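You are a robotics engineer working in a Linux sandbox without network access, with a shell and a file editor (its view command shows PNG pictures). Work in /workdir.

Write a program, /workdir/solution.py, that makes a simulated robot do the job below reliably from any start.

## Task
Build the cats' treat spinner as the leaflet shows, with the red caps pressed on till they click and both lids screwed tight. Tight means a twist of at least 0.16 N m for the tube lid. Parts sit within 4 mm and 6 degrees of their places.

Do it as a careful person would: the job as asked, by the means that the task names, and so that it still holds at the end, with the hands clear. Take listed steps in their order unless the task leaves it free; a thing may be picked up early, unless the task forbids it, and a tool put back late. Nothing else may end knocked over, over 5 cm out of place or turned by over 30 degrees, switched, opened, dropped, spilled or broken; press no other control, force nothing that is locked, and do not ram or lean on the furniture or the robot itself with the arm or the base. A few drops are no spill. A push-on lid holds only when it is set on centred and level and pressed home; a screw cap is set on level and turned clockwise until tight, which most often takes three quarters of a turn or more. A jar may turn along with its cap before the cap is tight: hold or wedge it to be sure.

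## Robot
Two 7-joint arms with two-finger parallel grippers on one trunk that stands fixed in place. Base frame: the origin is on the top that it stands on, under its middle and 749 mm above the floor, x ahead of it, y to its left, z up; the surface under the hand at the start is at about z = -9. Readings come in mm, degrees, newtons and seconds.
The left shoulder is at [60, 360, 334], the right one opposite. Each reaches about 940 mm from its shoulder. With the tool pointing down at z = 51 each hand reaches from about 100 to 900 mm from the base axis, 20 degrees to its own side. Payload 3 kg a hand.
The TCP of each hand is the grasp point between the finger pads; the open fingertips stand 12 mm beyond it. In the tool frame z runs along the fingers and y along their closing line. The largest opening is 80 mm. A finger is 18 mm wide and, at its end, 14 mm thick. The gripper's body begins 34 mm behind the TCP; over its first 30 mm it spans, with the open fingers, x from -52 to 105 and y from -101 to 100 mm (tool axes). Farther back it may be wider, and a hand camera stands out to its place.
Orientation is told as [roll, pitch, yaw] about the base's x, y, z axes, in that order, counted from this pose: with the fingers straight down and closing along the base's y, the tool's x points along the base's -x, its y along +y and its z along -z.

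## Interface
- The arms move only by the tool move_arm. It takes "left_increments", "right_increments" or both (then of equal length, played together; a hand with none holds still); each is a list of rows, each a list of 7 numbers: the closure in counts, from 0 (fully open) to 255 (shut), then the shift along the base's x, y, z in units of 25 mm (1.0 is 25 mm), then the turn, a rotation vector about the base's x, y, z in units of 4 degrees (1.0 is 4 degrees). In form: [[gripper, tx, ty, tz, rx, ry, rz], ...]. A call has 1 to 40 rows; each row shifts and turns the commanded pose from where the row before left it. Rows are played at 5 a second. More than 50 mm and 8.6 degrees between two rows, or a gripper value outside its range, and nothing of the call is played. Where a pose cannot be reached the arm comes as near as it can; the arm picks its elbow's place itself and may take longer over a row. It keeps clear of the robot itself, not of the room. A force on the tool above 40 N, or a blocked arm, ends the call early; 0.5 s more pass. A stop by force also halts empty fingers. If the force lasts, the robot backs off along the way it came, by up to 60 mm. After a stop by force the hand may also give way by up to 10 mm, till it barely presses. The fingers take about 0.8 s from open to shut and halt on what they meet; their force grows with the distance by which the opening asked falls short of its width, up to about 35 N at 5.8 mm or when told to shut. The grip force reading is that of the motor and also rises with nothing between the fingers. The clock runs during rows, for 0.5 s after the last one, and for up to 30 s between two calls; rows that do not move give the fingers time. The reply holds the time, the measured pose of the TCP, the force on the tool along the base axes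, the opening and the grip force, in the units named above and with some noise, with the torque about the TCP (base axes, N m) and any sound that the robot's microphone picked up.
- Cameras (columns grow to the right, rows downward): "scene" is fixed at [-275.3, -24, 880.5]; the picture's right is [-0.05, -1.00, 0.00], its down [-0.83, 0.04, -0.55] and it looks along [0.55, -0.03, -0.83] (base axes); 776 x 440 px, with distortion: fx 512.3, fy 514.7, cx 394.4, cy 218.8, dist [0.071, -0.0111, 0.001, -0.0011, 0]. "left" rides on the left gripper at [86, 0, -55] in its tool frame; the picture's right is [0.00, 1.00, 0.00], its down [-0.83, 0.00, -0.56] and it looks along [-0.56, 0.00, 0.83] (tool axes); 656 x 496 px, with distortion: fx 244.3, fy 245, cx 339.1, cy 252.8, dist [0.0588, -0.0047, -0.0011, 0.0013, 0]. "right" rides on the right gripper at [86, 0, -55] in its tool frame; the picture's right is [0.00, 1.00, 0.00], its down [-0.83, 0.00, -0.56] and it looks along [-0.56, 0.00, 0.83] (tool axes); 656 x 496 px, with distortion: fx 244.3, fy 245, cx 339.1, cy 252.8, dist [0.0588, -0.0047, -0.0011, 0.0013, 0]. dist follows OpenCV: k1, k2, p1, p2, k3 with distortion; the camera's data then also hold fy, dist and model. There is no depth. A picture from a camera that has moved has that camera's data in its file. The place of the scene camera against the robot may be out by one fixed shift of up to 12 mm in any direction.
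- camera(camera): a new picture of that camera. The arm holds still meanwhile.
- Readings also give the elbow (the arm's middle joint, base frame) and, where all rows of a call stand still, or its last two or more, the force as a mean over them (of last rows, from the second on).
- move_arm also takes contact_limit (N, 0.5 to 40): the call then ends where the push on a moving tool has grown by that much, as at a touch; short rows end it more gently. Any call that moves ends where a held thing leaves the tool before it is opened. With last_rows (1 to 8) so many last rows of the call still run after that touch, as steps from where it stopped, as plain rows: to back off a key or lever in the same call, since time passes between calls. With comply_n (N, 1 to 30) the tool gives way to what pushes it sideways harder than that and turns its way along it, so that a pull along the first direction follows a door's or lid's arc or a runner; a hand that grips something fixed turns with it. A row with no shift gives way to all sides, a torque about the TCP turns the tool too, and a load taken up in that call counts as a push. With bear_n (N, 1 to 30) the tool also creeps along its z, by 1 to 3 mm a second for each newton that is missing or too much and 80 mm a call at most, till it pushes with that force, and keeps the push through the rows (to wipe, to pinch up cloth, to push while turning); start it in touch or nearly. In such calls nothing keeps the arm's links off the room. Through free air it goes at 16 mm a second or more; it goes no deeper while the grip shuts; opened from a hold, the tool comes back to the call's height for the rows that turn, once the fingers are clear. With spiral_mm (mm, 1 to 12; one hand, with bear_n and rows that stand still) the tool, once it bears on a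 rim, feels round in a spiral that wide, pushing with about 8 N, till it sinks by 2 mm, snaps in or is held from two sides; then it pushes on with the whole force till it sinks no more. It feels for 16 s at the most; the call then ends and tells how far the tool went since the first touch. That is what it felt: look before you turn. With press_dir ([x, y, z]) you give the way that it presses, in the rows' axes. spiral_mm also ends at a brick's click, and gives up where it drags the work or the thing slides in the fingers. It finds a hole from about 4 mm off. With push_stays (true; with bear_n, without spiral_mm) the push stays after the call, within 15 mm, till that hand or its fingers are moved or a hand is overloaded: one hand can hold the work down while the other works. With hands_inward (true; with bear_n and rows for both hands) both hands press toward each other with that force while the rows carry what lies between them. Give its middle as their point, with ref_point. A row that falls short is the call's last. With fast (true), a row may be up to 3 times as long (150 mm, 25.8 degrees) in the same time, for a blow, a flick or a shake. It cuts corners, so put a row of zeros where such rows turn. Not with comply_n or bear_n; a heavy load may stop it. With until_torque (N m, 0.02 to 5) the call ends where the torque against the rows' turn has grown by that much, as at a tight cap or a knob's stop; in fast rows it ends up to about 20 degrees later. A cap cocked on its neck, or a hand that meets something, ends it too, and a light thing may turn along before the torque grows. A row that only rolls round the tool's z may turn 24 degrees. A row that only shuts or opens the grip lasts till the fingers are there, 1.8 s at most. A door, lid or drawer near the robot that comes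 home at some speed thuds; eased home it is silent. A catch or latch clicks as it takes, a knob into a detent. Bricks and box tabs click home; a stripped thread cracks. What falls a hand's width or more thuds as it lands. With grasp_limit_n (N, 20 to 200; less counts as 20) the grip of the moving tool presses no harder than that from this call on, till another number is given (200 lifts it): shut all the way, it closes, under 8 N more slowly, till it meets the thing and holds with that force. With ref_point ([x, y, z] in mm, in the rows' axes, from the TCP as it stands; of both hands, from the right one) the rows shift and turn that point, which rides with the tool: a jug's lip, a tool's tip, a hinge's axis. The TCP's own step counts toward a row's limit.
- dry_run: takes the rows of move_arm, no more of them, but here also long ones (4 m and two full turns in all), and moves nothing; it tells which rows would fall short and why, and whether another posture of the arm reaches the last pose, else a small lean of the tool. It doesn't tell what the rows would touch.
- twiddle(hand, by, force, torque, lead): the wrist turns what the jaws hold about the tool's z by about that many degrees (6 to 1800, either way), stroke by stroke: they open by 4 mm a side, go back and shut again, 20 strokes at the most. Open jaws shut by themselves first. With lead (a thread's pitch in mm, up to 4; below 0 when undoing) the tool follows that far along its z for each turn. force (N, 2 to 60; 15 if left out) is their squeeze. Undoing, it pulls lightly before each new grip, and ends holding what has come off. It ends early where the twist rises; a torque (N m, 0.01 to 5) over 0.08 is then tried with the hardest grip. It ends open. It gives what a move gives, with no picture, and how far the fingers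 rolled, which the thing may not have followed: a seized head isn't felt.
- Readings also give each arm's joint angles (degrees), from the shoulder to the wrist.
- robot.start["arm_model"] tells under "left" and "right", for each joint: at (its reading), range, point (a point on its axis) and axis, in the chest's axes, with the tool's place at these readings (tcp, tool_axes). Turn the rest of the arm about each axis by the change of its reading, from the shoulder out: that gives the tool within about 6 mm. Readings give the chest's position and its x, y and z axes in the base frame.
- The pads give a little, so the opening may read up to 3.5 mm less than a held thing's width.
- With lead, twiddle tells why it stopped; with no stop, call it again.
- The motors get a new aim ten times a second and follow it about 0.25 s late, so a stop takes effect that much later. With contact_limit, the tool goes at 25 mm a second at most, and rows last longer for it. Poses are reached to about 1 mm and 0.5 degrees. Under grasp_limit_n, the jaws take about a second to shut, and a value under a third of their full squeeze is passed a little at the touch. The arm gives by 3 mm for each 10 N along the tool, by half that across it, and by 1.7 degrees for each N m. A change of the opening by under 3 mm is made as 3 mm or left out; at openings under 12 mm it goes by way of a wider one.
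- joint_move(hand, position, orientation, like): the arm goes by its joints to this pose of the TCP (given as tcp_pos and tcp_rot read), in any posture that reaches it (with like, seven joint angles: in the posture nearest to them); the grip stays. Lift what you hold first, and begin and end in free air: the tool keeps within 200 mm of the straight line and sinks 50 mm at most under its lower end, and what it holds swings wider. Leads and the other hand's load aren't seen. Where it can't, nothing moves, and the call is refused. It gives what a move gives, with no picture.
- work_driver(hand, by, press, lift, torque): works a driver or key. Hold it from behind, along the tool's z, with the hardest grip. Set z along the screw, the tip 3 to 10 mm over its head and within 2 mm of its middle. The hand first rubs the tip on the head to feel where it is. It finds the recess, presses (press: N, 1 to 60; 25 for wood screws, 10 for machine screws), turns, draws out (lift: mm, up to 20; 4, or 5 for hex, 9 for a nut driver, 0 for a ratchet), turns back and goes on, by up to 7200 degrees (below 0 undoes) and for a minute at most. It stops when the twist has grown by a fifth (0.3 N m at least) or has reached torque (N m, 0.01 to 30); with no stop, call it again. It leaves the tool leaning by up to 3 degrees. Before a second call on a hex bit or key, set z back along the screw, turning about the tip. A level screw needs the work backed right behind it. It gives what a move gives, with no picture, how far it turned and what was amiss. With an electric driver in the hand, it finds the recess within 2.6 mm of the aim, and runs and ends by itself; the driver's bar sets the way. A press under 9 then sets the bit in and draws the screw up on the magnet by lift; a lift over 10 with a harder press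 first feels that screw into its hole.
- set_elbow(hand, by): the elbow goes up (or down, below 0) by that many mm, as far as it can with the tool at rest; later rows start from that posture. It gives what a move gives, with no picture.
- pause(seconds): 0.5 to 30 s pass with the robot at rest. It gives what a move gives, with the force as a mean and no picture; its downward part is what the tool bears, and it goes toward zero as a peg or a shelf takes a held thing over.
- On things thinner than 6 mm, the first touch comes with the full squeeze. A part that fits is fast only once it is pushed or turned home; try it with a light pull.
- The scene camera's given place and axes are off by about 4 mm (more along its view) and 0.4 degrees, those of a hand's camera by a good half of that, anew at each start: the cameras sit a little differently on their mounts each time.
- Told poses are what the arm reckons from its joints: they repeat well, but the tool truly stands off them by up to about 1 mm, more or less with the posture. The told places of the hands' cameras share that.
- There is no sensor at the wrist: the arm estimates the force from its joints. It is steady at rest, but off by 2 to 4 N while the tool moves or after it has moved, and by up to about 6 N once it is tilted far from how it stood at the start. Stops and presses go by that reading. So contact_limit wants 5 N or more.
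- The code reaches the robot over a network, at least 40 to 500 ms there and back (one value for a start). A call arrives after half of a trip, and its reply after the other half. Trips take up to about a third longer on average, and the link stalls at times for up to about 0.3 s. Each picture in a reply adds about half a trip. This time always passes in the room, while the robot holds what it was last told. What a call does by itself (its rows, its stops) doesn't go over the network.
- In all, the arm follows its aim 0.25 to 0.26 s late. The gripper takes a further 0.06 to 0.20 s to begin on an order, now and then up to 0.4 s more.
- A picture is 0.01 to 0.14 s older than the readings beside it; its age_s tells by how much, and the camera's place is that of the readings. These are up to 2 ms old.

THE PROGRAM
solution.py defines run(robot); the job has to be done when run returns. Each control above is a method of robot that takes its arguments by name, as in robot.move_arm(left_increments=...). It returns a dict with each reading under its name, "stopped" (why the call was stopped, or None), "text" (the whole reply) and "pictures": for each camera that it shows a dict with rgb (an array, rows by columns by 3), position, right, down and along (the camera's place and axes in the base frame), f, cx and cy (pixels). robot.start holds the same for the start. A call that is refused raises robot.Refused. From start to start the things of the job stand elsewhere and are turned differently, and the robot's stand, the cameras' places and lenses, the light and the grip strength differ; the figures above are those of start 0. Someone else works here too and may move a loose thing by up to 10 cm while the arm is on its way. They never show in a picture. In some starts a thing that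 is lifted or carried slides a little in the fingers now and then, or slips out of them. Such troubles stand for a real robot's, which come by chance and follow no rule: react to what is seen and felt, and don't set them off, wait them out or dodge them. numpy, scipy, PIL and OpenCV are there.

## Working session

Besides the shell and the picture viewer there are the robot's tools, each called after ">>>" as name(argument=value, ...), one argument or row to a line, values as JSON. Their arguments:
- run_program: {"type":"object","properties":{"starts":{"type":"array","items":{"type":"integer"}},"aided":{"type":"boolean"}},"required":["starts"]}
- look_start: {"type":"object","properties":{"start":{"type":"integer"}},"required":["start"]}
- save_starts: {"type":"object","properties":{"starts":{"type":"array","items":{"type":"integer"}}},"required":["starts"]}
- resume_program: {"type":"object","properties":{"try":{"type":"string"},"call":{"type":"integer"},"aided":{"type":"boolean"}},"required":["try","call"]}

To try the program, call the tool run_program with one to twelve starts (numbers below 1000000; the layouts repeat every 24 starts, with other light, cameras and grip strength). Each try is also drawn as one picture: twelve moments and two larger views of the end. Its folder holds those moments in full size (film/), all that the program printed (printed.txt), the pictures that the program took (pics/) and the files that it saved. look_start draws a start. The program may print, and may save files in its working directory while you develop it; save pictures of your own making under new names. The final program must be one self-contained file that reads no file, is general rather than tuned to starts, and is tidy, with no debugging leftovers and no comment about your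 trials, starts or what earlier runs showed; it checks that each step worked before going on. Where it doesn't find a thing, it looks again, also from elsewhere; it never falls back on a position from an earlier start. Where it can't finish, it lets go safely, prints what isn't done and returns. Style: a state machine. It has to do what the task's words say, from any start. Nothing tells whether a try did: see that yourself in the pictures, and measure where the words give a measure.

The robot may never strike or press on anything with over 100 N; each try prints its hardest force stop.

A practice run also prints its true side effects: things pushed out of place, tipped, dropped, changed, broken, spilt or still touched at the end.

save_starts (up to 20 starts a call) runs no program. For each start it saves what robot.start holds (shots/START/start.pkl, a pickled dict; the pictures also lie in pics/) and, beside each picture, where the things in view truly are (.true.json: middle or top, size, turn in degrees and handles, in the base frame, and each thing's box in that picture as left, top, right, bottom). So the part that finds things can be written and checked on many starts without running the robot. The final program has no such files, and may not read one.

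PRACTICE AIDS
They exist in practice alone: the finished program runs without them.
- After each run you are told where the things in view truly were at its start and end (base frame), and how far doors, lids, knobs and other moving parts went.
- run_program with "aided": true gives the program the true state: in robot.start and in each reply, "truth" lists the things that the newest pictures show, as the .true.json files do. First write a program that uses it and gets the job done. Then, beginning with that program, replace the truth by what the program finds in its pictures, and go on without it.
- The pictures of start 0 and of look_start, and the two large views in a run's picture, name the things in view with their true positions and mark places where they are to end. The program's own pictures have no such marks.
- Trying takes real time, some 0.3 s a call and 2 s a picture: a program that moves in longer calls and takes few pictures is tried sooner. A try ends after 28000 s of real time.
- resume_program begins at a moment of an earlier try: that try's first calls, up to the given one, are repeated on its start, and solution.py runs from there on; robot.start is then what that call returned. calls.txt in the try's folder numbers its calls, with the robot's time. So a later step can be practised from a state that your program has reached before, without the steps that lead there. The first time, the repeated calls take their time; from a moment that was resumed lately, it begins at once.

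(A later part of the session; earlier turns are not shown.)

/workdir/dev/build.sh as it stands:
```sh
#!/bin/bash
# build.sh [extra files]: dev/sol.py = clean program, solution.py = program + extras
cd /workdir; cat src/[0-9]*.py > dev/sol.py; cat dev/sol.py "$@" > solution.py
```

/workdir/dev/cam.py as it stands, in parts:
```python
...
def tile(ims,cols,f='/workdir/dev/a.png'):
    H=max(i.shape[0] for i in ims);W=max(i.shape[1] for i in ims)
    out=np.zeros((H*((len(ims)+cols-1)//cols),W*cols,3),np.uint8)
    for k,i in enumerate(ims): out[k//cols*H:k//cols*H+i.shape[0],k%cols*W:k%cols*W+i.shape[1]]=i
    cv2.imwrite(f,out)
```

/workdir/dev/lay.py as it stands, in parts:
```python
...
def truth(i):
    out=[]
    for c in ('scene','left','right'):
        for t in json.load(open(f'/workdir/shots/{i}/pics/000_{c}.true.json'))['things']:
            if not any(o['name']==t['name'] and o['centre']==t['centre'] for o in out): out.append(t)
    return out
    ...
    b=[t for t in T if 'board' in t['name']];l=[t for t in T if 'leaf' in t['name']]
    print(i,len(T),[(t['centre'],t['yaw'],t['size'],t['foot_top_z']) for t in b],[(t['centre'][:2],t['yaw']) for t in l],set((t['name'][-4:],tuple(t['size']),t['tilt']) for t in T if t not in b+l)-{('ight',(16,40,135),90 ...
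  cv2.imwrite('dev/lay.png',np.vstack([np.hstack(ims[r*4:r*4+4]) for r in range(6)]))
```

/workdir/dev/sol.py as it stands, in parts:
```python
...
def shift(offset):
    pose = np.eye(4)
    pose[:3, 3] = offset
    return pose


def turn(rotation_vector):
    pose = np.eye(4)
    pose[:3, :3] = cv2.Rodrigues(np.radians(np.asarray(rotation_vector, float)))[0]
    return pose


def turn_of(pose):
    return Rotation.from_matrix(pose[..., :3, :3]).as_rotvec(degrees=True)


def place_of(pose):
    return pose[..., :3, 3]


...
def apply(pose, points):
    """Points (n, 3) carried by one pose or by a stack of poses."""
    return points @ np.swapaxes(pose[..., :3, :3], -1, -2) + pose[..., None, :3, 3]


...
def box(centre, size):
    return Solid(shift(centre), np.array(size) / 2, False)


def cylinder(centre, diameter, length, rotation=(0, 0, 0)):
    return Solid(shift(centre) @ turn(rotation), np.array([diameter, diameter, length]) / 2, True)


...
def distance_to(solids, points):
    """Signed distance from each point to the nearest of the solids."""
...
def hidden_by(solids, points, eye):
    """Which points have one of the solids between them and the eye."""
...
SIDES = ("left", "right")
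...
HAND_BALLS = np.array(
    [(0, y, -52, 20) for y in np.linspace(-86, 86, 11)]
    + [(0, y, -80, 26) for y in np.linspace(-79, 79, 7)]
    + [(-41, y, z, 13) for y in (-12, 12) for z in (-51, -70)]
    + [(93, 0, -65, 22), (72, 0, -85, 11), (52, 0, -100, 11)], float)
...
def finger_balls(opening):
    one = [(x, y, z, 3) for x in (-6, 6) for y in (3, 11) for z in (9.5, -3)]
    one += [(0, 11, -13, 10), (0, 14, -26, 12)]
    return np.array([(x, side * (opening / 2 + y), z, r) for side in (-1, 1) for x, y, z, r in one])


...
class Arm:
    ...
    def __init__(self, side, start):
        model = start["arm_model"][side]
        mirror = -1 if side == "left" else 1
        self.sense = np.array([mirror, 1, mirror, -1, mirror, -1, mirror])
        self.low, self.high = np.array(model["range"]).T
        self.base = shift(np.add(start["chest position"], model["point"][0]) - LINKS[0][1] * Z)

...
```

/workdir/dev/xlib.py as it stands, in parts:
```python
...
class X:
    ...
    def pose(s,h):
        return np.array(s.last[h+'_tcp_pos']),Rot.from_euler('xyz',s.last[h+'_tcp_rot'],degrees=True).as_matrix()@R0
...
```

>>> run_program(
  starts=[1,2,3,4,5,6,7,8,9,10,11,12],
  aided=true,
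)

```text
start 1: the program ran to its end; ended at 90 s after 54 calls; force stops 0; side effects: none; picture: runs/009_start1/film.png
truly, at the start (base frame, mm): spinner board middle [461.0, -145.0, 13.0], turned -69.0 degrees; slotted upright middle [180.0, 178.0, 4.0], turned -14.0 degrees; slotted upright middle [337.0, 115.0, 4.0], turned 4.0 degrees; slotted upright middle [261.0, -87.0, 4.0], turned 25.0 degrees; treat tube middle [413.0, -370.0, 44.0], turned -92.0 degrees; treat tube middle [482.0, -557.0, 44.0], turned 73.0 degrees; end cap middle [585.0, 181.0, 5.0], turned -65.0 degrees; end cap middle [393.0, 309.0, 5.0], turned 15.0 degrees; end cap middle [331.0, 311.0, 5.0], turned 119.0 degrees; tube lid middle [556.0, -411.0, 4.0], turned 28.0 degrees; tube lid middle [278.0, -278.0, 4.0], turned -171.0 degrees; leaflet middle [742.0, -372.0, 129.0], turned -72.0 degrees
truly, at the end (base frame, mm): spinner board middle [461.0, -145.0, 13.0], turned -69.0 degrees; slotted upright middle [180.0, 178.0, 4.0], turned -14.0 degrees; slotted upright middle [337.0, 115.0, 4.0], turned 4.0 degrees; slotted upright middle [261.0, -87.0, 4.0], turned 25.0 degrees; treat tube middle [413.0, -370.0, 44.0], turned -92.0 degrees; treat tube middle [482.0, -557.0, 44.0], turned 73.0 degrees; end cap middle [585.0, 181.0, 5.0], turned -65.0 degrees; end cap middle [393.0, 309.0, 5.0], turned 15.0 degrees; end cap middle [331.0, 311.0, 5.0], turned 119.0 degrees; tube lid middle [556.0, -411.0, 4.0], turned 28.0 degrees; tube lid middle [278.0, -278.0, 4.0], turned -171.0 degrees

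start 2: the program ran to its end; ended at 65 s after 53 calls; force stops 0; side effects: none; picture: runs/009_start2/film.png
truly, at the start (base frame, mm): spinner board middle [348.0, -117.0, 14.0], turned -53.0 degrees; slotted upright middle [138.0, 203.0, 5.0], turned 22.0 degrees; slotted upright middle [218.0, 144.0, 5.0], turned 33.0 degrees; slotted upright middle [147.0, -3.0, 5.0], turned 38.0 degrees; treat tube middle [399.0, -346.0, 45.0], turned 62.0 degrees; treat tube middle [447.0, -426.0, 45.0], turned 6.0 degrees; end cap middle [315.0, 135.0, 6.0], turned 108.0 degrees; end cap middle [444.0, -51.0, 6.0], turned 42.0 degrees; end cap middle [276.0, 283.0, 6.0], turned -106.0 degrees; tube lid middle [266.0, -305.0, 5.0], turned 121.0 degrees; tube lid middle [503.0, -290.0, 5.0], turned -132.0 degrees; leaflet middle [744.0, -209.0, 130.0], turned -54.0 degrees
truly, at the end (base frame, mm): spinner board middle [348.0, -117.0, 14.0], turned -53.0 degrees; slotted upright middle [138.0, 203.0, 5.0], turned 22.0 degrees; slotted upright middle [218.0, 144.0, 5.0], turned 33.0 degrees; slotted upright middle [147.0, -3.0, 5.0], turned 38.0 degrees; treat tube middle [399.0, -346.0, 45.0], turned 62.0 degrees; treat tube middle [447.0, -426.0, 45.0], turned 6.0 degrees; end cap middle [315.0, 135.0, 6.0], turned 108.0 degrees; end cap middle [444.0, -51.0, 6.0], turned 42.0 degrees; end cap middle [276.0, 283.0, 6.0], turned -106.0 degrees; tube lid middle [266.0, -305.0, 5.0], turned 121.0 degrees; tube lid middle [503.0, -290.0, 5.0], turned -132.0 degrees

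start 3: the program ran to its end; ended at 69 s after 55 calls; force stops 0; side effects: none; picture: runs/009_start3/film.png
truly, at the start (base frame, mm): spinner board middle [386.0, -156.0, 12.0], turned -49.0 degrees; slotted upright middle [102.0, 108.0, 3.0], turned 50.0 degrees; slotted upright middle [149.0, 60.0, 3.0], turned 44.0 degrees; slotted upright middle [176.0, -74.0, 3.0], turned 33.0 degrees; treat tube middle [353.0, -350.0, 43.0], turned 162.0 degrees; treat tube middle [703.0, -384.0, 43.0], turned 165.0 degrees; end cap middle [320.0, 8.0, 4.0], turned 149.0 degrees; end cap middle [242.0, 196.0, 4.0], turned -89.0 degrees; end cap middle [216.0, -156.0, 4.0], turned -75.0 degrees; tube lid middle [237.0, -273.0, 4.0], turned -132.0 degrees; tube lid middle [652.0, -468.0, 4.0], turned 60.0 degrees; leaflet middle [733.0, -167.0, 128.0], turned -45.0 degrees
truly, at the end (base frame, mm): spinner board middle [386.0, -156.0, 12.0], turned -49.0 degrees; slotted upright middle [102.0, 108.0, 3.0], turned 50.0 degrees; slotted upright middle [149.0, 60.0, 3.0], turned 44.0 degrees; slotted upright middle [176.0, -74.0, 3.0], turned 33.0 degrees; treat tube middle [353.0, -350.0, 43.0], turned 162.0 degrees; treat tube middle [703.0, -384.0, 43.0], turned 165.0 degrees; end cap middle [320.0, 8.0, 4.0], turned 149.0 degrees; end cap middle [242.0, 196.0, 4.0], turned -89.0 degrees; end cap middle [216.0, -156.0, 4.0], turned -75.0 degrees; tube lid middle [237.0, -273.0, 4.0], turned -132.0 degrees; tube lid middle [652.0, -468.0, 4.0], turned 60.0 degrees

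start 4: the program ran to its end; ended at 70 s after 53 calls; force stops 0; side effects: none; picture: runs/009_start4/film.png
truly, at the start (base frame, mm): spinner board middle [381.0, -165.0, 9.0], turned -50.0 degrees; slotted upright middle [150.0, 192.0, 1.0], turned 35.0 degrees; slotted upright middle [213.0, 101.0, 1.0], turned 46.0 degrees; slotted upright middle [234.0, -48.0, 1.0], turned 60.0 degrees; treat tube middle [405.0, -381.0, 40.0], turned -50.0 degrees; treat tube middle [672.0, -389.0, 40.0], turned -41.0 degrees; end cap middle [128.0, -95.0, 1.0], turned 34.0 degrees; end cap middle [392.0, 13.0, 1.0], turned 30.0 degrees; end cap middle [2.0, 112.0, 1.0], turned 43.0 degrees; tube lid middle [222.0, -180.0, 1.0], turned -118.0 degrees; tube lid middle [457.0, -479.0, 1.0], turned -40.0 degrees; leaflet middle [672.0, -104.0, 125.0], turned -61.0 degrees
truly, at the end (base frame, mm): spinner board middle [381.0, -165.0, 9.0], turned -50.0 degrees; slotted upright middle [150.0, 192.0, 1.0], turned 35.0 degrees; slotted upright middle [213.0, 101.0, 1.0], turned 46.0 degrees; slotted upright middle [234.0, -48.0, 1.0], turned 60.0 degrees; treat tube middle [405.0, -381.0, 40.0], turned -50.0 degrees; treat tube middle [672.0, -389.0, 40.0], turned -41.0 degrees; end cap middle [128.0, -95.0, 1.0], turned 34.0 degrees; end cap middle [392.0, 13.0, 1.0], turned 30.0 degrees; end cap middle [2.0, 112.0, 1.0], turned 43.0 degrees; tube lid middle [222.0, -180.0, 1.0], turned -118.0 degrees; tube lid middle [457.0, -479.0, 1.0], turned -40.0 degrees

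start 5: the program ran to its end; ended at 67 s after 52 calls; force stops 0; side effects: none; picture: runs/009_start5/film.png
truly, at the start (base frame, mm): spinner board middle [349.0, -229.0, 7.0], turned 22.0 degrees; slotted upright middle [128.0, 154.0, -2.0], turned 14.0 degrees; slotted upright middle [188.0, 87.0, -2.0], turned 35.0 degrees; slotted upright middle [151.0, -56.0, -2.0], turned 56.0 degrees; treat tube middle [597.0, -324.0, 38.0], turned -162.0 degrees; treat tube middle [520.0, -419.0, 38.0], turned -84.0 degrees; end cap middle [518.0, 98.0, -1.0], turned 14.0 degrees; end cap middle [353.0, 63.0, -1.0], turned 33.0 degrees; end cap middle [344.0, 207.0, -1.0], turned -9.0 degrees; tube lid middle [304.0, -69.0, -1.0], turned -156.0 degrees; tube lid middle [451.0, -499.0, -1.0], turned -147.0 degrees; leaflet middle [702.0, -153.0, 123.0], turned -53.0 degrees
truly, at the end (base frame, mm): spinner board middle [349.0, -229.0, 7.0], turned 22.0 degrees; slotted upright middle [128.0, 154.0, -2.0], turned 14.0 degrees; slotted upright middle [188.0, 87.0, -2.0], turned 35.0 degrees; slotted upright middle [151.0, -56.0, -2.0], turned 56.0 degrees; treat tube middle [597.0, -324.0, 38.0], turned -162.0 degrees; treat tube middle [520.0, -419.0, 38.0], turned -84.0 degrees; end cap middle [518.0, 98.0, -1.0], turned 14.0 degrees; end cap middle [353.0, 63.0, -1.0], turned 33.0 degrees; end cap middle [344.0, 207.0, -1.0], turned -9.0 degrees; tube lid middle [304.0, -69.0, -1.0], turned -156.0 degrees; tube lid middle [451.0, -499.0, -1.0], turned -147.0 degrees

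start 6: the program ran to its end; ended at 70 s after 54 calls; force stops 0; side effects: none; picture: runs/009_start6/film.png
truly, at the start (base frame, mm): spinner board middle [319.0, -142.0, 8.0], turned 124.0 degrees; slotted upright middle [65.0, 153.0, -1.0], turned 33.0 degrees; slotted upright middle [197.0, 134.0, -1.0], turned 10.0 degrees; slotted upright middle [264.0, 46.0, -1.0], turned 39.0 degrees; treat tube middle [500.0, -257.0, 39.0], turned 20.0 degrees; treat tube middle [526.0, -379.0, 39.0], turned 147.0 degrees; end cap middle [441.0, 37.0, 0.0], turned 162.0 degrees; end cap middle [137.0, 250.0, 0.0], turned -119.0 degrees; end cap middle [347.0, 195.0, 0.0], turned -179.0 degrees; tube lid middle [641.0, -357.0, 0.0], turned 90.0 degrees; tube lid middle [261.0, -431.0, 0.0], turned -60.0 degrees; leaflet middle [778.0, -232.0, 124.0], turned -57.0 degrees
truly, at the end (base frame, mm): spinner board middle [319.0, -142.0, 8.0], turned 124.0 degrees; slotted upright middle [65.0, 153.0, -1.0], turned 33.0 degrees; slotted upright middle [197.0, 134.0, -1.0], turned 10.0 degrees; slotted upright middle [264.0, 46.0, -1.0], turned 39.0 degrees; treat tube middle [500.0, -257.0, 39.0], turned 20.0 degrees; treat tube middle [526.0, -379.0, 39.0], turned 147.0 degrees; end cap middle [441.0, 37.0, 0.0], turned 162.0 degrees; end cap middle [137.0, 250.0, 0.0], turned -119.0 degrees; end cap middle [347.0, 195.0, 0.0], turned -179.0 degrees; tube lid middle [641.0, -357.0, 0.0], turned 90.0 degrees; tube lid middle [261.0, -431.0, 0.0], turned -60.0 degrees

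start 7: the program ran to its end; ended at 74 s after 48 calls; force stops 0; side effects: none; picture: runs/009_start7/film.png
truly, at the start (base frame, mm): spinner board middle [266.0, -203.0, 13.0], turned -152.0 degrees; slotted upright middle [99.0, 150.0, 4.0], turned 60.0 degrees; slotted upright middle [225.0, 94.0, 4.0], turned 34.0 degrees; slotted upright middle [134.0, -96.0, 4.0], turned 59.0 degrees; treat tube middle [412.0, -436.0, 44.0], turned -25.0 degrees; treat tube middle [530.0, -336.0, 44.0], turned -147.0 degrees; end cap middle [422.0, -80.0, 5.0], turned 34.0 degrees; end cap middle [409.0, 103.0, 5.0], turned -148.0 degrees; end cap middle [381.0, 220.0, 5.0], turned -114.0 degrees; tube lid middle [497.0, -167.0, 5.0], turned -157.0 degrees; tube lid middle [473.0, -538.0, 5.0], turned -103.0 degrees; leaflet middle [774.0, -219.0, 129.0], turned -56.0 degrees
truly, at the end (base frame, mm): spinner board middle [266.0, -203.0, 13.0], turned -152.0 degrees; slotted upright middle [99.0, 150.0, 4.0], turned 60.0 degrees; slotted upright middle [225.0, 94.0, 4.0], turned 34.0 degrees; slotted upright middle [134.0, -96.0, 4.0], turned 59.0 degrees; treat tube middle [412.0, -436.0, 44.0], turned -25.0 degrees; treat tube middle [530.0, -336.0, 44.0], turned -147.0 degrees; end cap middle [422.0, -80.0, 5.0], turned 34.0 degrees; end cap middle [409.0, 103.0, 5.0], turned -148.0 degrees; end cap middle [381.0, 220.0, 5.0], turned -114.0 degrees; tube lid middle [497.0, -167.0, 5.0], turned -157.0 degrees; tube lid middle [473.0, -538.0, 5.0], turned -103.0 degrees

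start 8: the program ran to its end; ended at 79 s after 53 calls; force stops 0; side effects: none; picture: runs/009_start8/film.png
truly, at the start (base frame, mm): spinner board middle [341.0, -103.0, 10.0], turned 123.0 degrees; slotted upright middle [119.0, 170.0, 1.0], turned -2.0 degrees; slotted upright middle [134.0, 48.0, 1.0], turned 32.0 degrees; slotted upright middle [190.0, -1.0, 1.0], turned 34.0 degrees; treat tube middle [419.0, -326.0, 41.0], turned -29.0 degrees; treat tube middle [423.0, -554.0, 41.0], turned 37.0 degrees; end cap middle [568.0, -19.0, 2.0], turned 86.0 degrees; end cap middle [450.0, 192.0, 2.0], turned -65.0 degrees; end cap middle [339.0, 128.0, 2.0], turned 137.0 degrees; tube lid middle [130.0, -126.0, 1.0], turned -58.0 degrees; tube lid middle [302.0, -313.0, 1.0], turned -63.0 degrees; leaflet middle [709.0, -260.0, 126.0], turned -65.0 degrees
truly, at the end (base frame, mm): spinner board middle [341.0, -103.0, 10.0], turned 123.0 degrees; slotted upright middle [119.0, 170.0, 1.0], turned -2.0 degrees; slotted upright middle [134.0, 48.0, 1.0], turned 32.0 degrees; slotted upright middle [190.0, -1.0, 1.0], turned 34.0 degrees; treat tube middle [419.0, -326.0, 41.0], turned -29.0 degrees; treat tube middle [423.0, -554.0, 41.0], turned 37.0 degrees; end cap middle [568.0, -19.0, 2.0], turned 86.0 degrees; end cap middle [450.0, 192.0, 2.0], turned -65.0 degrees; end cap middle [339.0, 128.0, 2.0], turned 137.0 degrees; tube lid middle [130.0, -126.0, 1.0], turned -58.0 degrees; tube lid middle [302.0, -313.0, 1.0], turned -63.0 degrees

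start 9: the program ran to its end; ended at 64 s after 48 calls; force stops 0; side effects: none; picture: runs/009_start9/film.png
truly, at the start (base frame, mm): spinner board middle [169.0, -149.0, 7.0], turned -155.0 degrees; slotted upright middle [141.0, 231.0, -1.0], turned 30.0 degrees; slotted upright middle [353.0, 219.0, -1.0], turned 10.0 degrees; slotted upright middle [351.0, 78.0, -1.0], turned 31.0 degrees; treat tube middle [425.0, -275.0, 38.0], turned -161.0 degrees; treat tube middle [429.0, -467.0, 38.0], turned 70.0 degrees; end cap middle [266.0, 364.0, -1.0], turned 56.0 degrees; end cap middle [452.0, 7.0, -1.0], turned 9.0 degrees; end cap middle [433.0, -68.0, -1.0], turned 128.0 degrees; tube lid middle [405.0, -177.0, -1.0], turned -122.0 degrees; tube lid middle [293.0, -347.0, -1.0], turned 104.0 degrees; leaflet middle [687.0, -305.0, 123.0], turned -79.0 degrees
truly, at the end (base frame, mm): spinner board middle [169.0, -149.0, 7.0], turned -155.0 degrees; slotted upright middle [141.0, 231.0, -1.0], turned 30.0 degrees; slotted upright middle [353.0, 219.0, -1.0], turned 10.0 degrees; slotted upright middle [351.0, 78.0, -1.0], turned 31.0 degrees; treat tube middle [425.0, -275.0, 38.0], turned -161.0 degrees; treat tube middle [429.0, -467.0, 38.0], turned 70.0 degrees; end cap middle [266.0, 364.0, -1.0], turned 56.0 degrees; end cap middle [452.0, 7.0, -1.0], turned 9.0 degrees; end cap middle [433.0, -68.0, -1.0], turned 128.0 degrees; tube lid middle [405.0, -177.0, -1.0], turned -122.0 degrees; tube lid middle [293.0, -347.0, -1.0], turned 104.0 degrees

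start 10: the program ran to its end; ended at 72 s after 55 calls; force stops 0; side effects: none; picture: runs/009_start10/film.png
truly, at the start (base frame, mm): spinner board middle [127.0, -101.0, 7.0], turned 33.0 degrees; slotted upright middle [-20.0, 165.0, -1.0], turned 10.0 degrees; slotted upright middle [233.0, 233.0, -1.0], turned 51.0 degrees; slotted upright middle [271.0, 124.0, -1.0], turned 30.0 degrees; treat tube middle [344.0, -215.0, 38.0], turned -79.0 degrees; treat tube middle [493.0, -259.0, 38.0], turned -159.0 degrees; end cap middle [97.0, 179.0, -1.0], turned 6.0 degrees; end cap middle [207.0, 330.0, -1.0], turned 102.0 degrees; end cap middle [394.0, 112.0, -1.0], turned -116.0 degrees; tube lid middle [315.0, 22.0, -1.0], turned -53.0 degrees; tube lid middle [567.0, -416.0, -1.0], turned -122.0 degrees; leaflet middle [706.0, -151.0, 123.0], turned -59.0 degrees
truly, at the end (base frame, mm): spinner board middle [127.0, -101.0, 7.0], turned 33.0 degrees; slotted upright middle [-20.0, 165.0, -1.0], turned 10.0 degrees; slotted upright middle [233.0, 233.0, -1.0], turned 51.0 degrees; slotted upright middle [271.0, 124.0, -1.0], turned 30.0 degrees; treat tube middle [344.0, -215.0, 38.0], turned -79.0 degrees; treat tube middle [493.0, -259.0, 38.0], turned -159.0 degrees; end cap middle [97.0, 179.0, -1.0], turned 6.0 degrees; end cap middle [207.0, 330.0, -1.0], turned 102.0 degrees; end cap middle [394.0, 112.0, -1.0], turned -116.0 degrees; tube lid middle [315.0, 22.0, -1.0], turned -53.0 degrees; tube lid middle [567.0, -416.0, -1.0], turned -122.0 degrees

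start 11: the program ran to its end; ended at 69 s after 54 calls; force stops 0; side effects: none; picture: runs/009_start11/film.png
truly, at the start (base frame, mm): spinner board middle [422.0, -41.0, 11.0], turned -141.0 degrees; slotted upright middle [114.0, 182.0, 3.0], turned 73.0 degrees; slotted upright middle [171.0, 92.0, 3.0], turned 38.0 degrees; slotted upright middle [183.0, -106.0, 3.0], turned 45.0 degrees; treat tube middle [341.0, -321.0, 42.0], turned -166.0 degrees; treat tube middle [440.0, -558.0, 42.0], turned 150.0 degrees; end cap middle [450.0, 157.0, 3.0], turned -150.0 degrees; end cap middle [359.0, 198.0, 3.0], turned -163.0 degrees; end cap middle [294.0, -190.0, 3.0], turned 102.0 degrees; tube lid middle [475.0, -204.0, 3.0], turned -13.0 degrees; tube lid middle [437.0, -300.0, 3.0], turned 122.0 degrees; leaflet middle [788.0, -239.0, 127.0], turned -60.0 degrees
truly, at the end (base frame, mm): spinner board middle [422.0, -41.0, 11.0], turned -141.0 degrees; slotted upright middle [114.0, 182.0, 3.0], turned 73.0 degrees; slotted upright middle [171.0, 92.0, 3.0], turned 38.0 degrees; slotted upright middle [183.0, -106.0, 3.0], turned 45.0 degrees; treat tube middle [341.0, -321.0, 42.0], turned -166.0 degrees; treat tube middle [440.0, -558.0, 42.0], turned 150.0 degrees; end cap middle [450.0, 157.0, 3.0], turned -150.0 degrees; end cap middle [359.0, 198.0, 3.0], turned -163.0 degrees; end cap middle [294.0, -190.0, 3.0], turned 102.0 degrees; tube lid middle [475.0, -204.0, 3.0], turned -13.0 degrees; tube lid middle [437.0, -300.0, 3.0], turned 122.0 degrees

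start 12: the program ran to its end; ended at 72 s after 53 calls; force stops 0; side effects: none; picture: runs/009_start12/film.png
truly, at the start (base frame, mm): spinner board middle [375.0, -143.0, 12.0], turned 18.0 degrees; slotted upright middle [284.0, 262.0, 3.0], turned -15.0 degrees; slotted upright middle [295.0, 168.0, 3.0], turned 3.0 degrees; slotted upright middle [297.0, 77.0, 3.0], turned -2.0 degrees; treat tube middle [624.0, -68.0, 43.0], turned 27.0 degrees; treat tube middle [451.0, -438.0, 43.0], turned 115.0 degrees; end cap middle [576.0, 327.0, 4.0], turned -59.0 degrees; end cap middle [435.0, 89.0, 4.0], turned -54.0 degrees; end cap middle [618.0, 26.0, 4.0], turned 41.0 degrees; tube lid middle [185.0, -203.0, 3.0], turned -163.0 degrees; tube lid middle [365.0, -437.0, 3.0], turned 2.0 degrees; leaflet middle [700.0, -363.0, 128.0], turned -89.0 degrees
truly, at the end (base frame, mm): spinner board middle [375.0, -143.0, 12.0], turned 18.0 degrees; slotted upright middle [284.0, 262.0, 3.0], turned -15.0 degrees; slotted upright middle [295.0, 168.0, 3.0], turned 3.0 degrees; slotted upright middle [297.0, 77.0, 3.0], turned -2.0 degrees; treat tube middle [624.0, -68.0, 43.0], turned 27.0 degrees; treat tube middle [451.0, -438.0, 43.0], turned 115.0 degrees; end cap middle [576.0, 327.0, 4.0], turned -59.0 degrees; end cap middle [435.0, 89.0, 4.0], turned -54.0 degrees; end cap middle [618.0, 26.0, 4.0], turned 41.0 degrees; tube lid middle [185.0, -203.0, 3.0], turned -163.0 degrees; tube lid middle [365.0, -437.0, 3.0], turned 2.0 degrees
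```

```bash
cd /workdir; grep -hv "None$" runs/009*/log.txt | sort | uniq -c | cut -c1-250; cd src; cat > 20_parts.py <<'E'
# ---------------------------------------------------------------- the parts

# Points on a shape's edges, each with its direction and the two faces that meet there.
# A smooth edge shows only where it is the outline.
Edges = namedtuple("Edges points along face_a face_b smooth")

# A part's frame is at its middle, with the axes that it has in the finished spinner:
# x along the board and z up. The frames of board and leaflet lie on the table.
Shape = namedtuple("Shape solids edges")

MORTISE_PITCH = 78
BOARD_TOP = 25
MORTISE_FLOOR = 7
UPRIGHT_TOP = 142
TUBE_TOP = 153


def line_edge(start, end, face_a, face_b, smooth=False):
    start, end = np.array(start, float), np.array(end, float)
    length = norm(end - start)
    along = (end - start) / length
    return [(start + along * at, along, face_a, face_b, smooth)
            for at in np.linspace(1.5, length - 1.5, int(2.2 * np.sqrt(length)))]


def ring_edge(centre, radius, flat_face, outward=1):
    """A level circle between a flat face and a wall (outward 0: a painted circle)."""
    radials = [turn(a * Z)[:3, 0] for a in np.linspace(0, 360, int(12 * np.sqrt(radius)), endpoint=False)]
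    return [(np.add(centre, radius * r), np.cross(Z, r), flat_face, outward * r if outward else flat_face, False)
            for r in radials]


def solid_edges(solid):
    half, found = solid.half, []
    if solid.round:
        found = ring_edge(half * Z, half[0], Z) + ring_edge(-half * Z, half[0], -Z)
        for angle in range(0, 360, 6):
            before, radial, after = (turn((angle + d) * Z)[:3, 0] for d in (-3, 0, 3))
            found += line_edge(half * (radial - Z), half * (radial + Z), before, after, True)
    else:
        for along, a, b in ((X, Y, Z), (Y, Z, X), (Z, X, Y)):
            for face_a, face_b in itertools.product((a, -a), (b, -b)):
                middle = face_a + face_b
                found += line_edge(half * (middle - along), half * (middle + along), face_a, face_b)
    axes = solid.pose[:3, :3]
    return [(axes @ p + place_of(solid.pose), axes @ t, axes @ a, axes @ b, s) for p, t, a, b, s in found]


def bundle(edge_points):
    return Edges(*map(np.array, zip(*edge_points)))


def shape(solids, more_edges=()):
    """A shape from its solids, without the seams where they join."""
    found = [edge for solid in solids for edge in solid_edges(solid)]
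    edges = bundle(found)
    sharp = ~edges.smooth[:, None]
    free = np.minimum(distance_to(solids, edges.points + 0.6 * edges.face_a - 0.3 * edges.face_b * sharp),
                      distance_to(solids, edges.points + 0.6 * edges.face_b - 0.3 * edges.face_a * sharp)) > 0
    return Shape(solids, bundle(list(itertools.compress(found, free)) + list(more_edges)))


def mortise_rims():
    half = np.array([8.4, 20.4, 0])
    for index, (across, along) in itertools.product((-1, 0, 1), ((X, Y), (-X, Y), (Y, X), (-Y, X))):
        middle = (index * MORTISE_PITCH, 0, BOARD_TOP) + half * across
        yield from line_edge(middle - half * along, middle + half * along, Z, Z)


LID_DOTS = np.array([12.5 * turn(angle * Z)[:3, 0] + 8 * Z for angle in (0, 120, 240)])
LID_DOT_RADIUS = 5.5

SHAPES = {
    "board": shape([box((0, 0, BOARD_TOP / 2), (250, 150, BOARD_TOP))]
                   + [box((0, y, BOARD_TOP + 4), (250, 8, 8)) for y in (-71, 71)], mortise_rims()),
    "upright": shape([box((0, 0, -14), (16, 40, 107))]
                     + [box((0, y, 53.5), (16, 15, 28)) for y in (-12.5, 12.5)]),
    "tube": shape([cylinder((0, 0, -6), 44, 83), cylinder((0, 0, 41.5), 41, 12)]
                  + [cylinder((side * x, 0, 12.5), diameter, length, 90 * Y) for side in (-1, 1)
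                     for x, diameter, length in ((25.5, 14, 10), (34.25, 8, 7.5))],
                  ring_edge(47.5 * Z, 18, Z, -1)),
    "cap": shape([box((0, 0, 0), (23, 47, 17))]),
    "lid": shape([cylinder((0, 0, 0), 50, 16)],
                 [edge for dot in LID_DOTS for edge in ring_edge(dot, LID_DOT_RADIUS, Z, 0)]),
}


E
cat > 40_vision.py <<'E'
# ---------------------------------------------------------------- pictures

# Brightness and two colour differences, weighted so that shadows count for little.
CONTRAST = np.array([[0.2, 0.2, 0.2], [1, -1, 0], [0, 1, -1]], np.float32)


def sample(image, pixels):
    """The image's values at an (n, m, 2) array of pixel positions."""
    return cv2.remap(image, pixels.astype(np.float32), None, cv2.INTER_LINEAR)


class View:
    """A picture with its camera. The camera's frame has x to the right, y down and z ahead."""

    def __init__(self, picture):
        self.rgb = np.asarray(picture["rgb"], np.float32)
        self.pose = shift(picture["position"])
        left, _, right = np.linalg.svd(np.transpose([picture[axis] for axis in ("right", "down", "along")]))
        self.pose[:3, :3] = left @ right
        self.focal = np.array([picture["f"], picture.get("fy", picture["f"])])
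        self.centre = np.array([picture["cx"], picture["cy"]])
        self.distortion = np.array(picture.get("dist", np.zeros(5)), float)
        self.usable = np.zeros(self.rgb.shape[:2], np.uint8)
        self.usable[3:-3, 3:-3] = 1

    def project(self, points):
        local = (points - place_of(self.pose)) @ self.pose[:3, :3]
        depth = np.maximum(local[..., 2], 0.4 * np.hypot(local[..., 0], local[..., 1]) + 1e-6)
        x, y = local[..., 0] / depth, local[..., 1] / depth
        k1, k2, p1, p2, k3 = self.distortion
        r2 = x * x + y * y
        gain = 1 + r2 * (k1 + r2 * (k2 + r2 * k3))
        return np.stack([x * gain + 2 * p1 * x * y + p2 * (r2 + 2 * x * x),
                         y * gain + 2 * p2 * x * y + p1 * (r2 + 2 * y * y)], -1) * self.focal + self.centre

    def shows(self, points):
        return sample(self.usable, self.project(points)[None])[0] > 0

    def blank_out(self, middles, radii):
        """Marks what these balls cover as not usable."""
        rays = middles - place_of(self.pose)
        for middle, ray, radius in zip(middles, rays, radii):
            if ray @ self.pose[:3, 2] > 1.2 * radius:
                across = np.linalg.svd(ray[None])[2][1:]
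                around = np.radians(np.arange(0, 360, 30))
                rim = np.transpose([np.cos(around), np.sin(around)]) @ across
                rim = middle + rim * radius / np.sqrt(1 - radius ** 2 / (ray @ ray))
                cv2.fillConvexPoly(self.usable, cv2.convexHull(self.project(rim).astype(np.int32)), 0)

    def balance(self, table):
        """Takes the colour cast out, so that the table top comes out grey."""
        x, y = np.meshgrid(np.arange(100, 560, 8), np.arange(-560, 300, 8))
        points = np.stack([x.ravel(), y.ravel(), np.full(x.size, table)], 1)
        colours = sample(self.rgb, self.project(points)[None])[0][self.shows(points)] + 1
        greyish = colours[(colours.min(1) > 0.72 * colours.max(1)) & (colours.max(1) < 250)]
        if len(greyish) > 50:
            self.rgb = self.rgb / np.median(greyish / greyish.mean(1, keepdims=True), 0)

    def edges_seen(self, outline, pose, others=()):
        """The points and directions, in the base frame, of those edges that this view shows."""
        edges, eye = outline.edges, place_of(inv(pose) @ self.pose)
        rays = eye - edges.points
        rays /= norm(rays, axis=1, keepdims=True)
        a, b = np.sum(rays * edges.face_a, 1), np.sum(rays * edges.face_b, 1)
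        index = np.flatnonzero((a * b <= 0) | (~edges.smooth & (np.minimum(a, b) > 0.15)))
        index = index[~hidden_by(outline.solids, edges.points[index], eye)]
        points, along = apply(pose, edges.points[index]), edges.along[index] @ pose[:3, :3].T
        if not len(points):
            return points, along
        keep = self.shows(points) & ~hidden_by(others, points, place_of(self.pose))
        return points[keep], along[keep]

    def normals(self, points, along):
        tangents = self.project(points + 0.1 * along) - self.project(points)
        return tangents[:, ::-1] * (1, -1) / (norm(tangents, axis=1, keepdims=True) + 1e-9)

    def edge_strength(self, pixels, normals, offsets):
        """The contrast across each edge point, at these offsets along its normal."""
        def colours(further):
            across = pixels[:, None] + normals[:, None] * (offsets + further)[:, None]
            beside = normals[:, None, ::-1] * (1, -1)
            return np.mean([sample(self.rgb, across + side * beside) for side in (-1, 0, 1)], 0)

        before, after = colours(-0.9), colours(0.9)
        brightness = cv2.blur((before + after).max(2) / 2, (25, 1), borderType=cv2.BORDER_REPLICATE)
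        return norm((after - before) @ CONTRAST.T, axis=2), brightness + 30


# ---------------------------------------------------------------- fitting shapes to edges

# agreement is the share of the edge points that lie on an edge in the pictures.
Fit = namedtuple("Fit pose agreement count")


def nudge(frame, step):
    """The motion by a shift and a turn (six numbers) along and about the axes of a frame."""
    return frame @ shift(step[:3]) @ turn(step[3:]) @ inv(frame)


def edge_slopes(view, points, normals, frame):
    """By how many pixels each edge point moves along its normal for each kind of nudge."""
    pixels = view.project(points)
    return np.transpose([np.sum((view.project(apply(nudge(frame, 0.05 * step), points)) - pixels) * normals, 1)
                         for step in np.eye(6)]) / 0.05


def fit_edges(views, outline, pose, frame, leeway, others=(), reaches=(4, 3, 2, 1.5, 1.5)):
    """Moves a shape onto the edges nearest to it, by about leeway (six numbers, in a frame) at most."""
    leeway, total, agreement, count = np.array(leeway, float), np.zeros(6), 0, 0
    for reach in reaches:
        slopes, misses, weights = [], [], []
        for view in views:
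            points, along = view.edges_seen(outline, nudge(frame, total * leeway) @ pose, others)
            if len(points) < 5:
                continue
            normals, offsets = view.normals(points, along), np.arange(-2 * reach, 2 * reach + 0.1, 0.5)
            strength, brightness = view.edge_strength(view.project(points), normals, offsets)
            is_peak = (strength[:, 1:-1] >= strength[:, :-2]) & (strength[:, 1:-1] > strength[:, 2:])
            merit = np.tanh(strength / brightness / 0.25) * np.exp(-0.5 * (offsets / reach) ** 2)
            rows, best = np.arange(len(points)), np.argmax(merit[:, 1:-1] * is_peak, 1)
            before, peak, after = (strength[rows, best + n] for n in range(3))
            between = (after - before) / np.maximum(2 * peak - before - after, 1e-6) / 4
            misses.append(offsets[best + 1] + between.clip(-0.5, 0.5))
            weights.append(is_peak[rows, best] * np.tanh(peak / brightness[rows, best] / 0.08) ** 2)
            slopes.append(edge_slopes(view, points, normals, frame) * leeway)
        if not slopes:
            return Fit(pose, 0, 0)
        slopes, misses, weights = map(np.concatenate, (slopes, misses, weights))
        step = np.zeros(6)
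        for tolerance in reach * np.array([1, 0.6, 0.4, 0.4]):
            trust = weights / (1 + ((misses - slopes @ step) / tolerance) ** 2) ** 2
            step = np.linalg.solve(slopes.T * trust @ slopes + np.eye(6), slopes.T * trust @ misses - total)
        total += step
        agreement, count = np.mean((np.abs(misses - slopes @ step) < 1) & (weights > 0.12)), len(misses)
    return Fit(nudge(frame, total * leeway) @ pose, agreement, count)


def seek_edges(views, outline, pose, frame, leeway, others=()):
    """Like fit_edges, but first tries poses all over the leeway for the one that lies on most edges."""
    leeway = np.array(leeway, float)
    steps = np.random.default_rng(0).uniform(-1, 1, (6000, 6))
    steps[::2] *= 0.4
    merit, count = np.zeros(len(steps)), 0
    for view in views:
        points, along = view.edges_seen(outline, pose, others)
        if len(points) < 5:
            continue
        normals, offsets = view.normals(points, along), np.arange(-45, 45.1, 0.5)
        strength, brightness = view.edge_strength(view.project(points), normals, offsets)
        strength = cv2.dilate(np.tanh(strength / brightness / 0.15), np.ones((1, 3)))
        strength = cv2.GaussianBlur(strength, (9, 1), 1.5)
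        moves = (steps * leeway) @ edge_slopes(view, points, normals, frame).T
        columns = np.rint(2 * (moves - offsets[0])).astype(int).clip(0, len(offsets) - 1)
        merit += strength[np.arange(len(points)), columns].sum(1)
        count += len(points)
    best = np.argsort(0.01 * count * norm(steps, axis=1) - merit)[:3]
    fits = [fit_edges(views, outline, nudge(frame, step * leeway * (leeway >= 1)) @ pose, frame, leeway, others)
            for step in [np.zeros(6), *steps[best]]]
    return max(fits, key=lambda fit: fit.agreement + 0.02 * (fit is fits[0]))


E
cd ..; dev/build.sh; cat > dev/common.py <<'E'
from sol import *
import pickle,glob,time,json,sys
from lay import truth
from cam import tile
np.set_printoptions(precision=2,suppress=True,linewidth=170)
def load(i):
    d=pickle.load(open(sorted(glob.glob(f'/workdir/runs/0*_start{i}/data.pkl'))[0],'rb'))
    s=pickle.load(open(f'/workdir/shots/{i}/start.pkl','rb'))
    return s,d,truth(i)
def tableof(T): return np.mean([t['centre'][2]-(16 if 'upr' in t['name'] else t['size'][2])/2 for t in T]+[t['foot_top_z'][0] for t in T])
def mk(p,tool,op,table):
    v=View(p)
    if tool is not None:
        b=np.vstack([finger_balls(op),HAND_BALLS[:11]]); v.blank_out(apply(tool,b[:,:3]),b[:,3]+3)
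    v.balance(table); return v
def draw(v,items,k=3,pad=25):
    P=[v.project(v.edges_seen(o,p,ot)[0]) for o,p,ot in items]; A=np.vstack(P)
    x0,y0=np.maximum(A.min(0)-pad,0).astype(int);x1,y1=(A.max(0)+pad).astype(int)
    im=np.clip(v.rgb[y0:y1,x0:x1,::-1],0,255).astype(np.uint8); k=min(k,600/max(im.shape))
    im=cv2.resize(im,None,fx=k,fy=k,interpolation=cv2.INTER_CUBIC)
    for Q,c in zip(P,[(0,255,0),(255,255,0),(255,0,255)]*5):
        for q in Q: cv2.circle(im,tuple((((q-[x0,y0]+.5)*k-.5)*16).astype(int).tolist()),12,c,-1,cv2.LINE_AA,4)
    return im
E
cat > dev/t.py <<'E'
from common import *
# multi-view hand-eye calibration on the board
from scipy.optimize import least_squares
out={};ims=[]
for i in range(13):
  s,d,T=load(i); tz=tableof(T); b=T[0]
  B=shift([*b['centre'][:2],tz])@turn(b['yaw']*Z)
  for side in SIDES:
    vs=[mk(p,t,o,tz) for tag,sd,p,t,o in d if tag=='board' and sd==side]
    if len(vs)<3: continue
    fs=[seek_edges([v],SHAPES['board'],B,B,[6,6,6,.9,.9,1]) for v in vs]
    fs=[fit_edges([v],SHAPES['board'],f.pose,B,[6,6,6,2,2,2]) for v,f in zip(vs,fs)]
    def res(x):
        D=nudge(np.eye(4),x[:6]);Bb=nudge(B,np.r_[x[6:9],0,0,x[9]])@B;r=[]
        for v,f in zip(vs,fs):
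            E=inv(Bb)@v.pose@D@inv(v.pose)@f.pose; r+=[*place_of(E)/.4,*turn_of(E)/.15]
        return np.r_[r,x[:3]/4,x[3:6]/.3,x[6:9]/.7]
    r=least_squares(res,np.zeros(10)); print(i,side,len(vs),r.x,np.array([f.agreement for f in fs]),'rms',np.sqrt((r.fun[:-9].reshape(-1,2,3)**2).mean((0,2)))*[.4,.15])
    out[i,side]=r.x[:6]
    if i in(0,1,4) and side=='left': ims.append(draw(vs[0],[(SHAPES['board'],fs[0].pose,())]))
pickle.dump(out,open('cal.pkl','wb'));tile(ims,3)
E
cd dev; time python3 t.py
```

```text
     24 no postureTraceback (most recent call last):
  File "/workdir/dev/t.py", line 1, in <module>
    from common import *
  File "/workdir/dev/common.py", line 1, in <module>
    from sol import *
  File "/workdir/dev/sol.py", line 124, in <module>
    Edges = namedtuple("Edges points along face_a face_b smooth")
TypeError: namedtuple() missing 1 required positional argument: 'field_names'

real	0m0.374s
user	0m0.536s
sys	0m0.036s
```

View /workdir/dev/a.png

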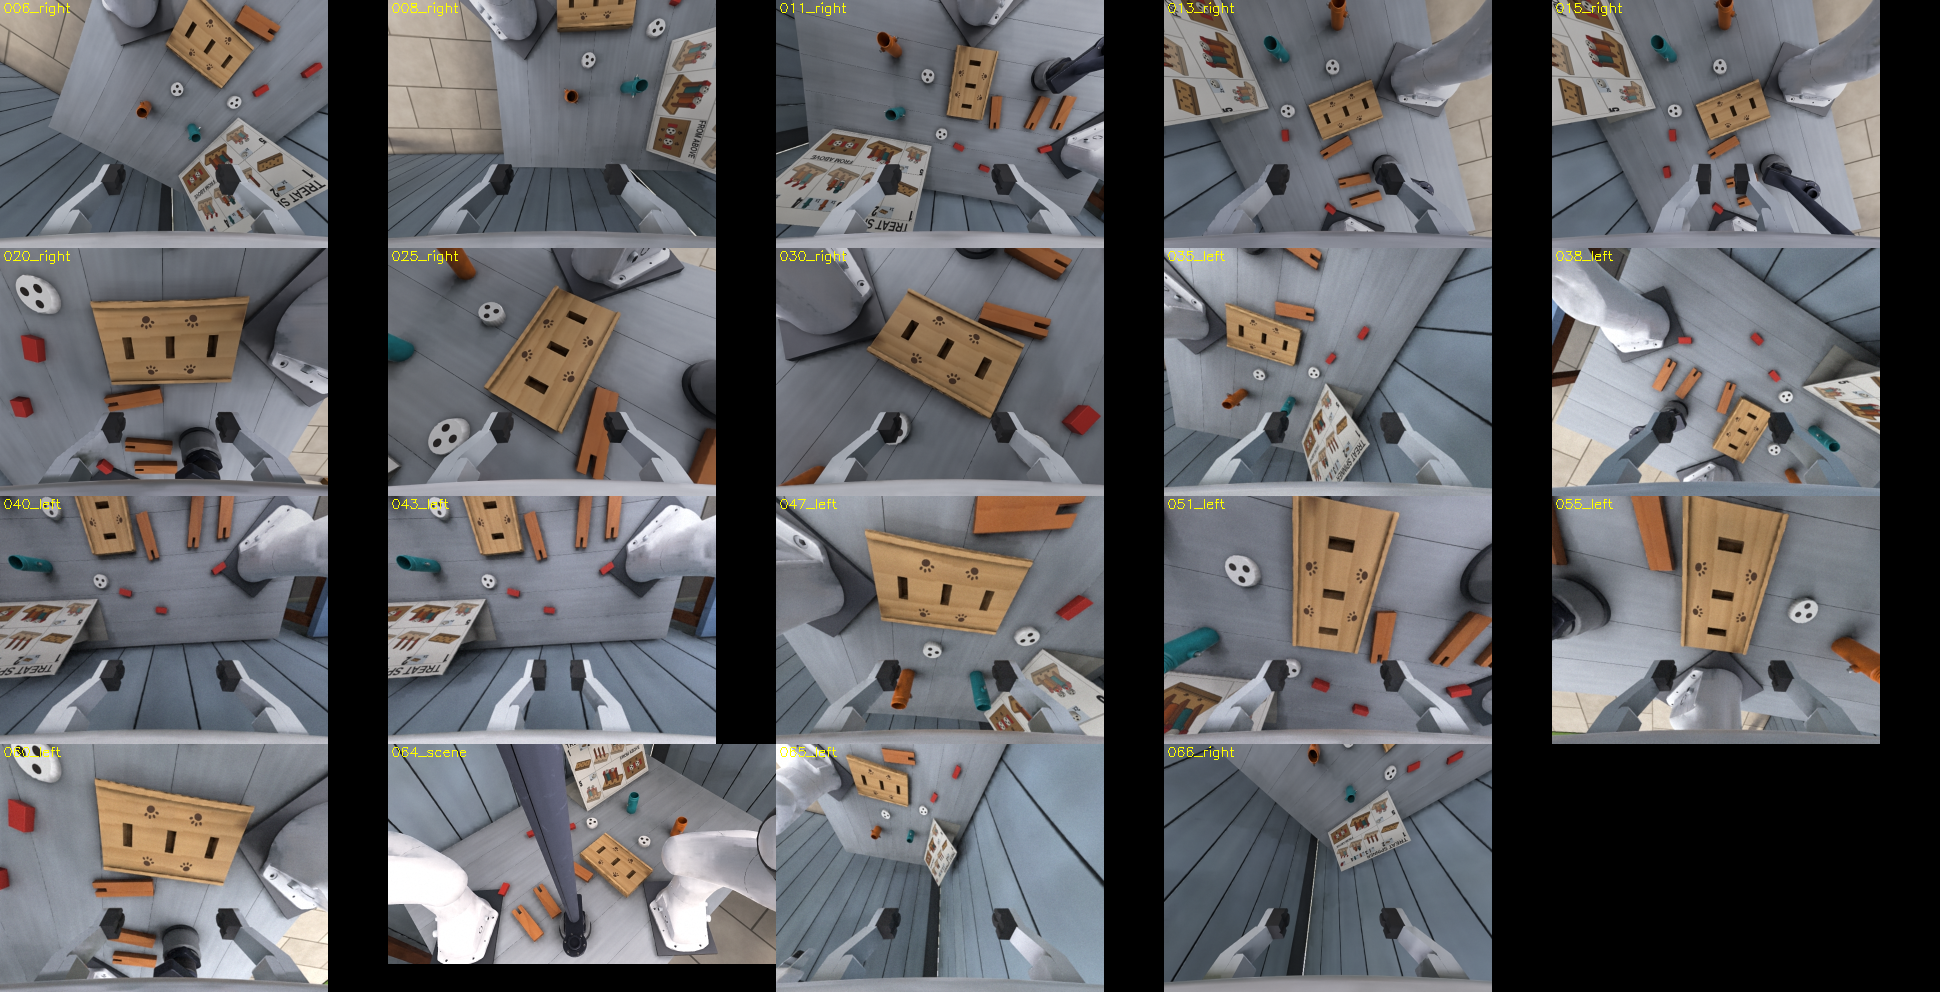

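```bash
cd /workdir; sed -i 's/namedtuple("Edges /namedtuple("Edges", "/; s/namedtuple("Shape /namedtuple("Shape", "/; s/namedtuple("Fit /namedtuple("Fit", "/' src/*.py; dev/build.sh; cd dev; time python3 t.py
```

```text
0 left 4 [ -3.68 -11.65  -6.43  -2.     0.96  -0.54   0.5   -0.14  -0.89   1.14] [0.69 0.67 0.7  0.7 ] rms [1.99 1.67]
0 right 3 [ 5.73 -6.93 -3.91 -1.43 -1.64  2.48  0.56  1.13 -1.   -1.92] [0.75 0.81 0.63] rms [0.53 2.11]
1 left 4 [ -2.61 -13.71  -5.23  -3.24  -0.15   2.73  -0.15   0.54   0.29  -1.99] [0.79 0.72 0.74 0.75] rms [0.96 2.39]
1 right 4 [-3.72  0.56 -1.92  0.08  2.08 -1.63 -0.2  -0.71 -0.67  2.48] [0.64 0.6  0.62 0.78] rms [1.79 1.61]
2 left 4 [  3.86 -12.96  -7.38  -2.69   0.11  -1.13   0.38   0.08   0.6    0.88] [0.61 0.73 0.76 0.61] rms [2.08 1.88]
2 right 4 [-1.68  2.   -3.89  0.17  0.84 -1.58  0.48 -0.71 -0.68  1.4 ] [0.73 0.63 0.63 0.83] rms [1.73 1.73]
3 left 4 [ 0.77 -8.07 -4.19 -1.92 -0.46  0.03 -0.76 -0.5   0.71 -0.57] [0.57 0.71 0.75 0.63] rms [1.91 2.26]
3 right 4 [ 4.98  2.59  0.59  0.22 -0.12 -1.65  0.15  1.   -0.71  1.49] [0.67 0.64 0.73 0.83] rms [1.79 1.97]
4 left 4 [  0.79 -10.67  -4.73  -2.24   0.15   1.59  -0.06   0.48   1.19  -1.21] [0.66 0.74 0.7  0.62] rms [2.26 2.04]
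4 right 4 [ 1.49 -6.4   0.57 -1.8   0.03 -0.17  0.18  0.16 -0.56  0.1 ] [0.68 0.68 0.7  0.71] rms [2.15 1.31]
5 left 4 [ -9.74 -13.95  -2.71  -3.01   2.46  -1.24   0.24   0.36   0.23   1.83] [0.76 0.75 0.75 0.73] rms [1.22 2.32]
5 right 4 [-5.03 -7.68 -1.06 -1.81  1.15 -0.55  0.28 -0.34 -0.34  0.48] [0.75 0.73 0.71 0.77] rms [0.8  2.74]
6 left 4 [ -5.24 -16.01  -3.76  -3.39   0.46   3.18   0.48   0.02   0.45  -2.82] [0.7  0.76 0.72 0.77] rms [0.91 2.42]
6 right 4 [ 3.9   3.65 -3.47  0.2   0.39 -2.27  0.67  0.31 -1.02  1.73] [0.69 0.62 0.67 0.8 ] rms [1.88 1.52]
7 left 4 [ -1.27 -12.26  -6.52  -2.25   1.18  -1.01  -0.1    1.19  -0.66   0.87] [0.71 0.66 0.68 0.72] rms [1.86 1.99]
8 left 4 [ 1.05 -8.15 -2.54 -2.34 -0.62  3.03  0.42  0.07  0.22 -3.63] [0.79 0.7  0.71 0.68] rms [1.75 2.27]
8 right 4 [ 7.18  4.28  0.31  1.06 -0.39 -3.48 -0.01 -0.58  0.22  2.4 ] [0.78 0.61 0.66 0.8 ] rms [1.65 1.55]
9 left 3 [-8.99 -7.59 -3.28 -2.03  2.02 -1.23 -0.19  1.46  0.18  1.14] [0.75 0.77 0.75] rms [0.48 2.77]
10 left 4 [-4.21  0.75 -4.12  0.66  1.41 -2.22  0.06  0.24 -0.88  2.53] [0.7  0.68 0.66 0.75] rms [1.74 1.5 ]
10 right 3 [ 2.35 -1.38  2.54 -0.6  -0.41  0.18 -0.75 -0.5  -1.33 -0.5 ] [0.73 0.82 0.76] rms [0.56 2.68]
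11 left 4 [-3.71 -7.83 -5.28 -2.01  1.31 -0.42 -0.26  0.33 -0.99  1.41] [0.72 0.68 0.7  0.69] rms [2.04 1.67]
11 right 4 [ 4.02 -6.4  -9.05 -2.07 -0.12  0.06 -0.45  0.26  1.06  0.13] [0.7  0.72 0.7  0.69] rms [2.32 1.79]
12 left 4 [-2.22 -7.6  -0.71 -2.13  0.78 -1.38 -0.31 -0.6  -0.64  1.37] [0.79 0.66 0.63 0.77] rms [2.12 1.92]
12 right 4 [  0.57 -11.44  -6.74  -2.96  -0.51   1.25   0.36  -0.42   0.09  -1.28] [0.77 0.73 0.72 0.74] rms [0.72 2.15]
real	0m9.658s
user	0m16.859s
sys	0m0.485s
```

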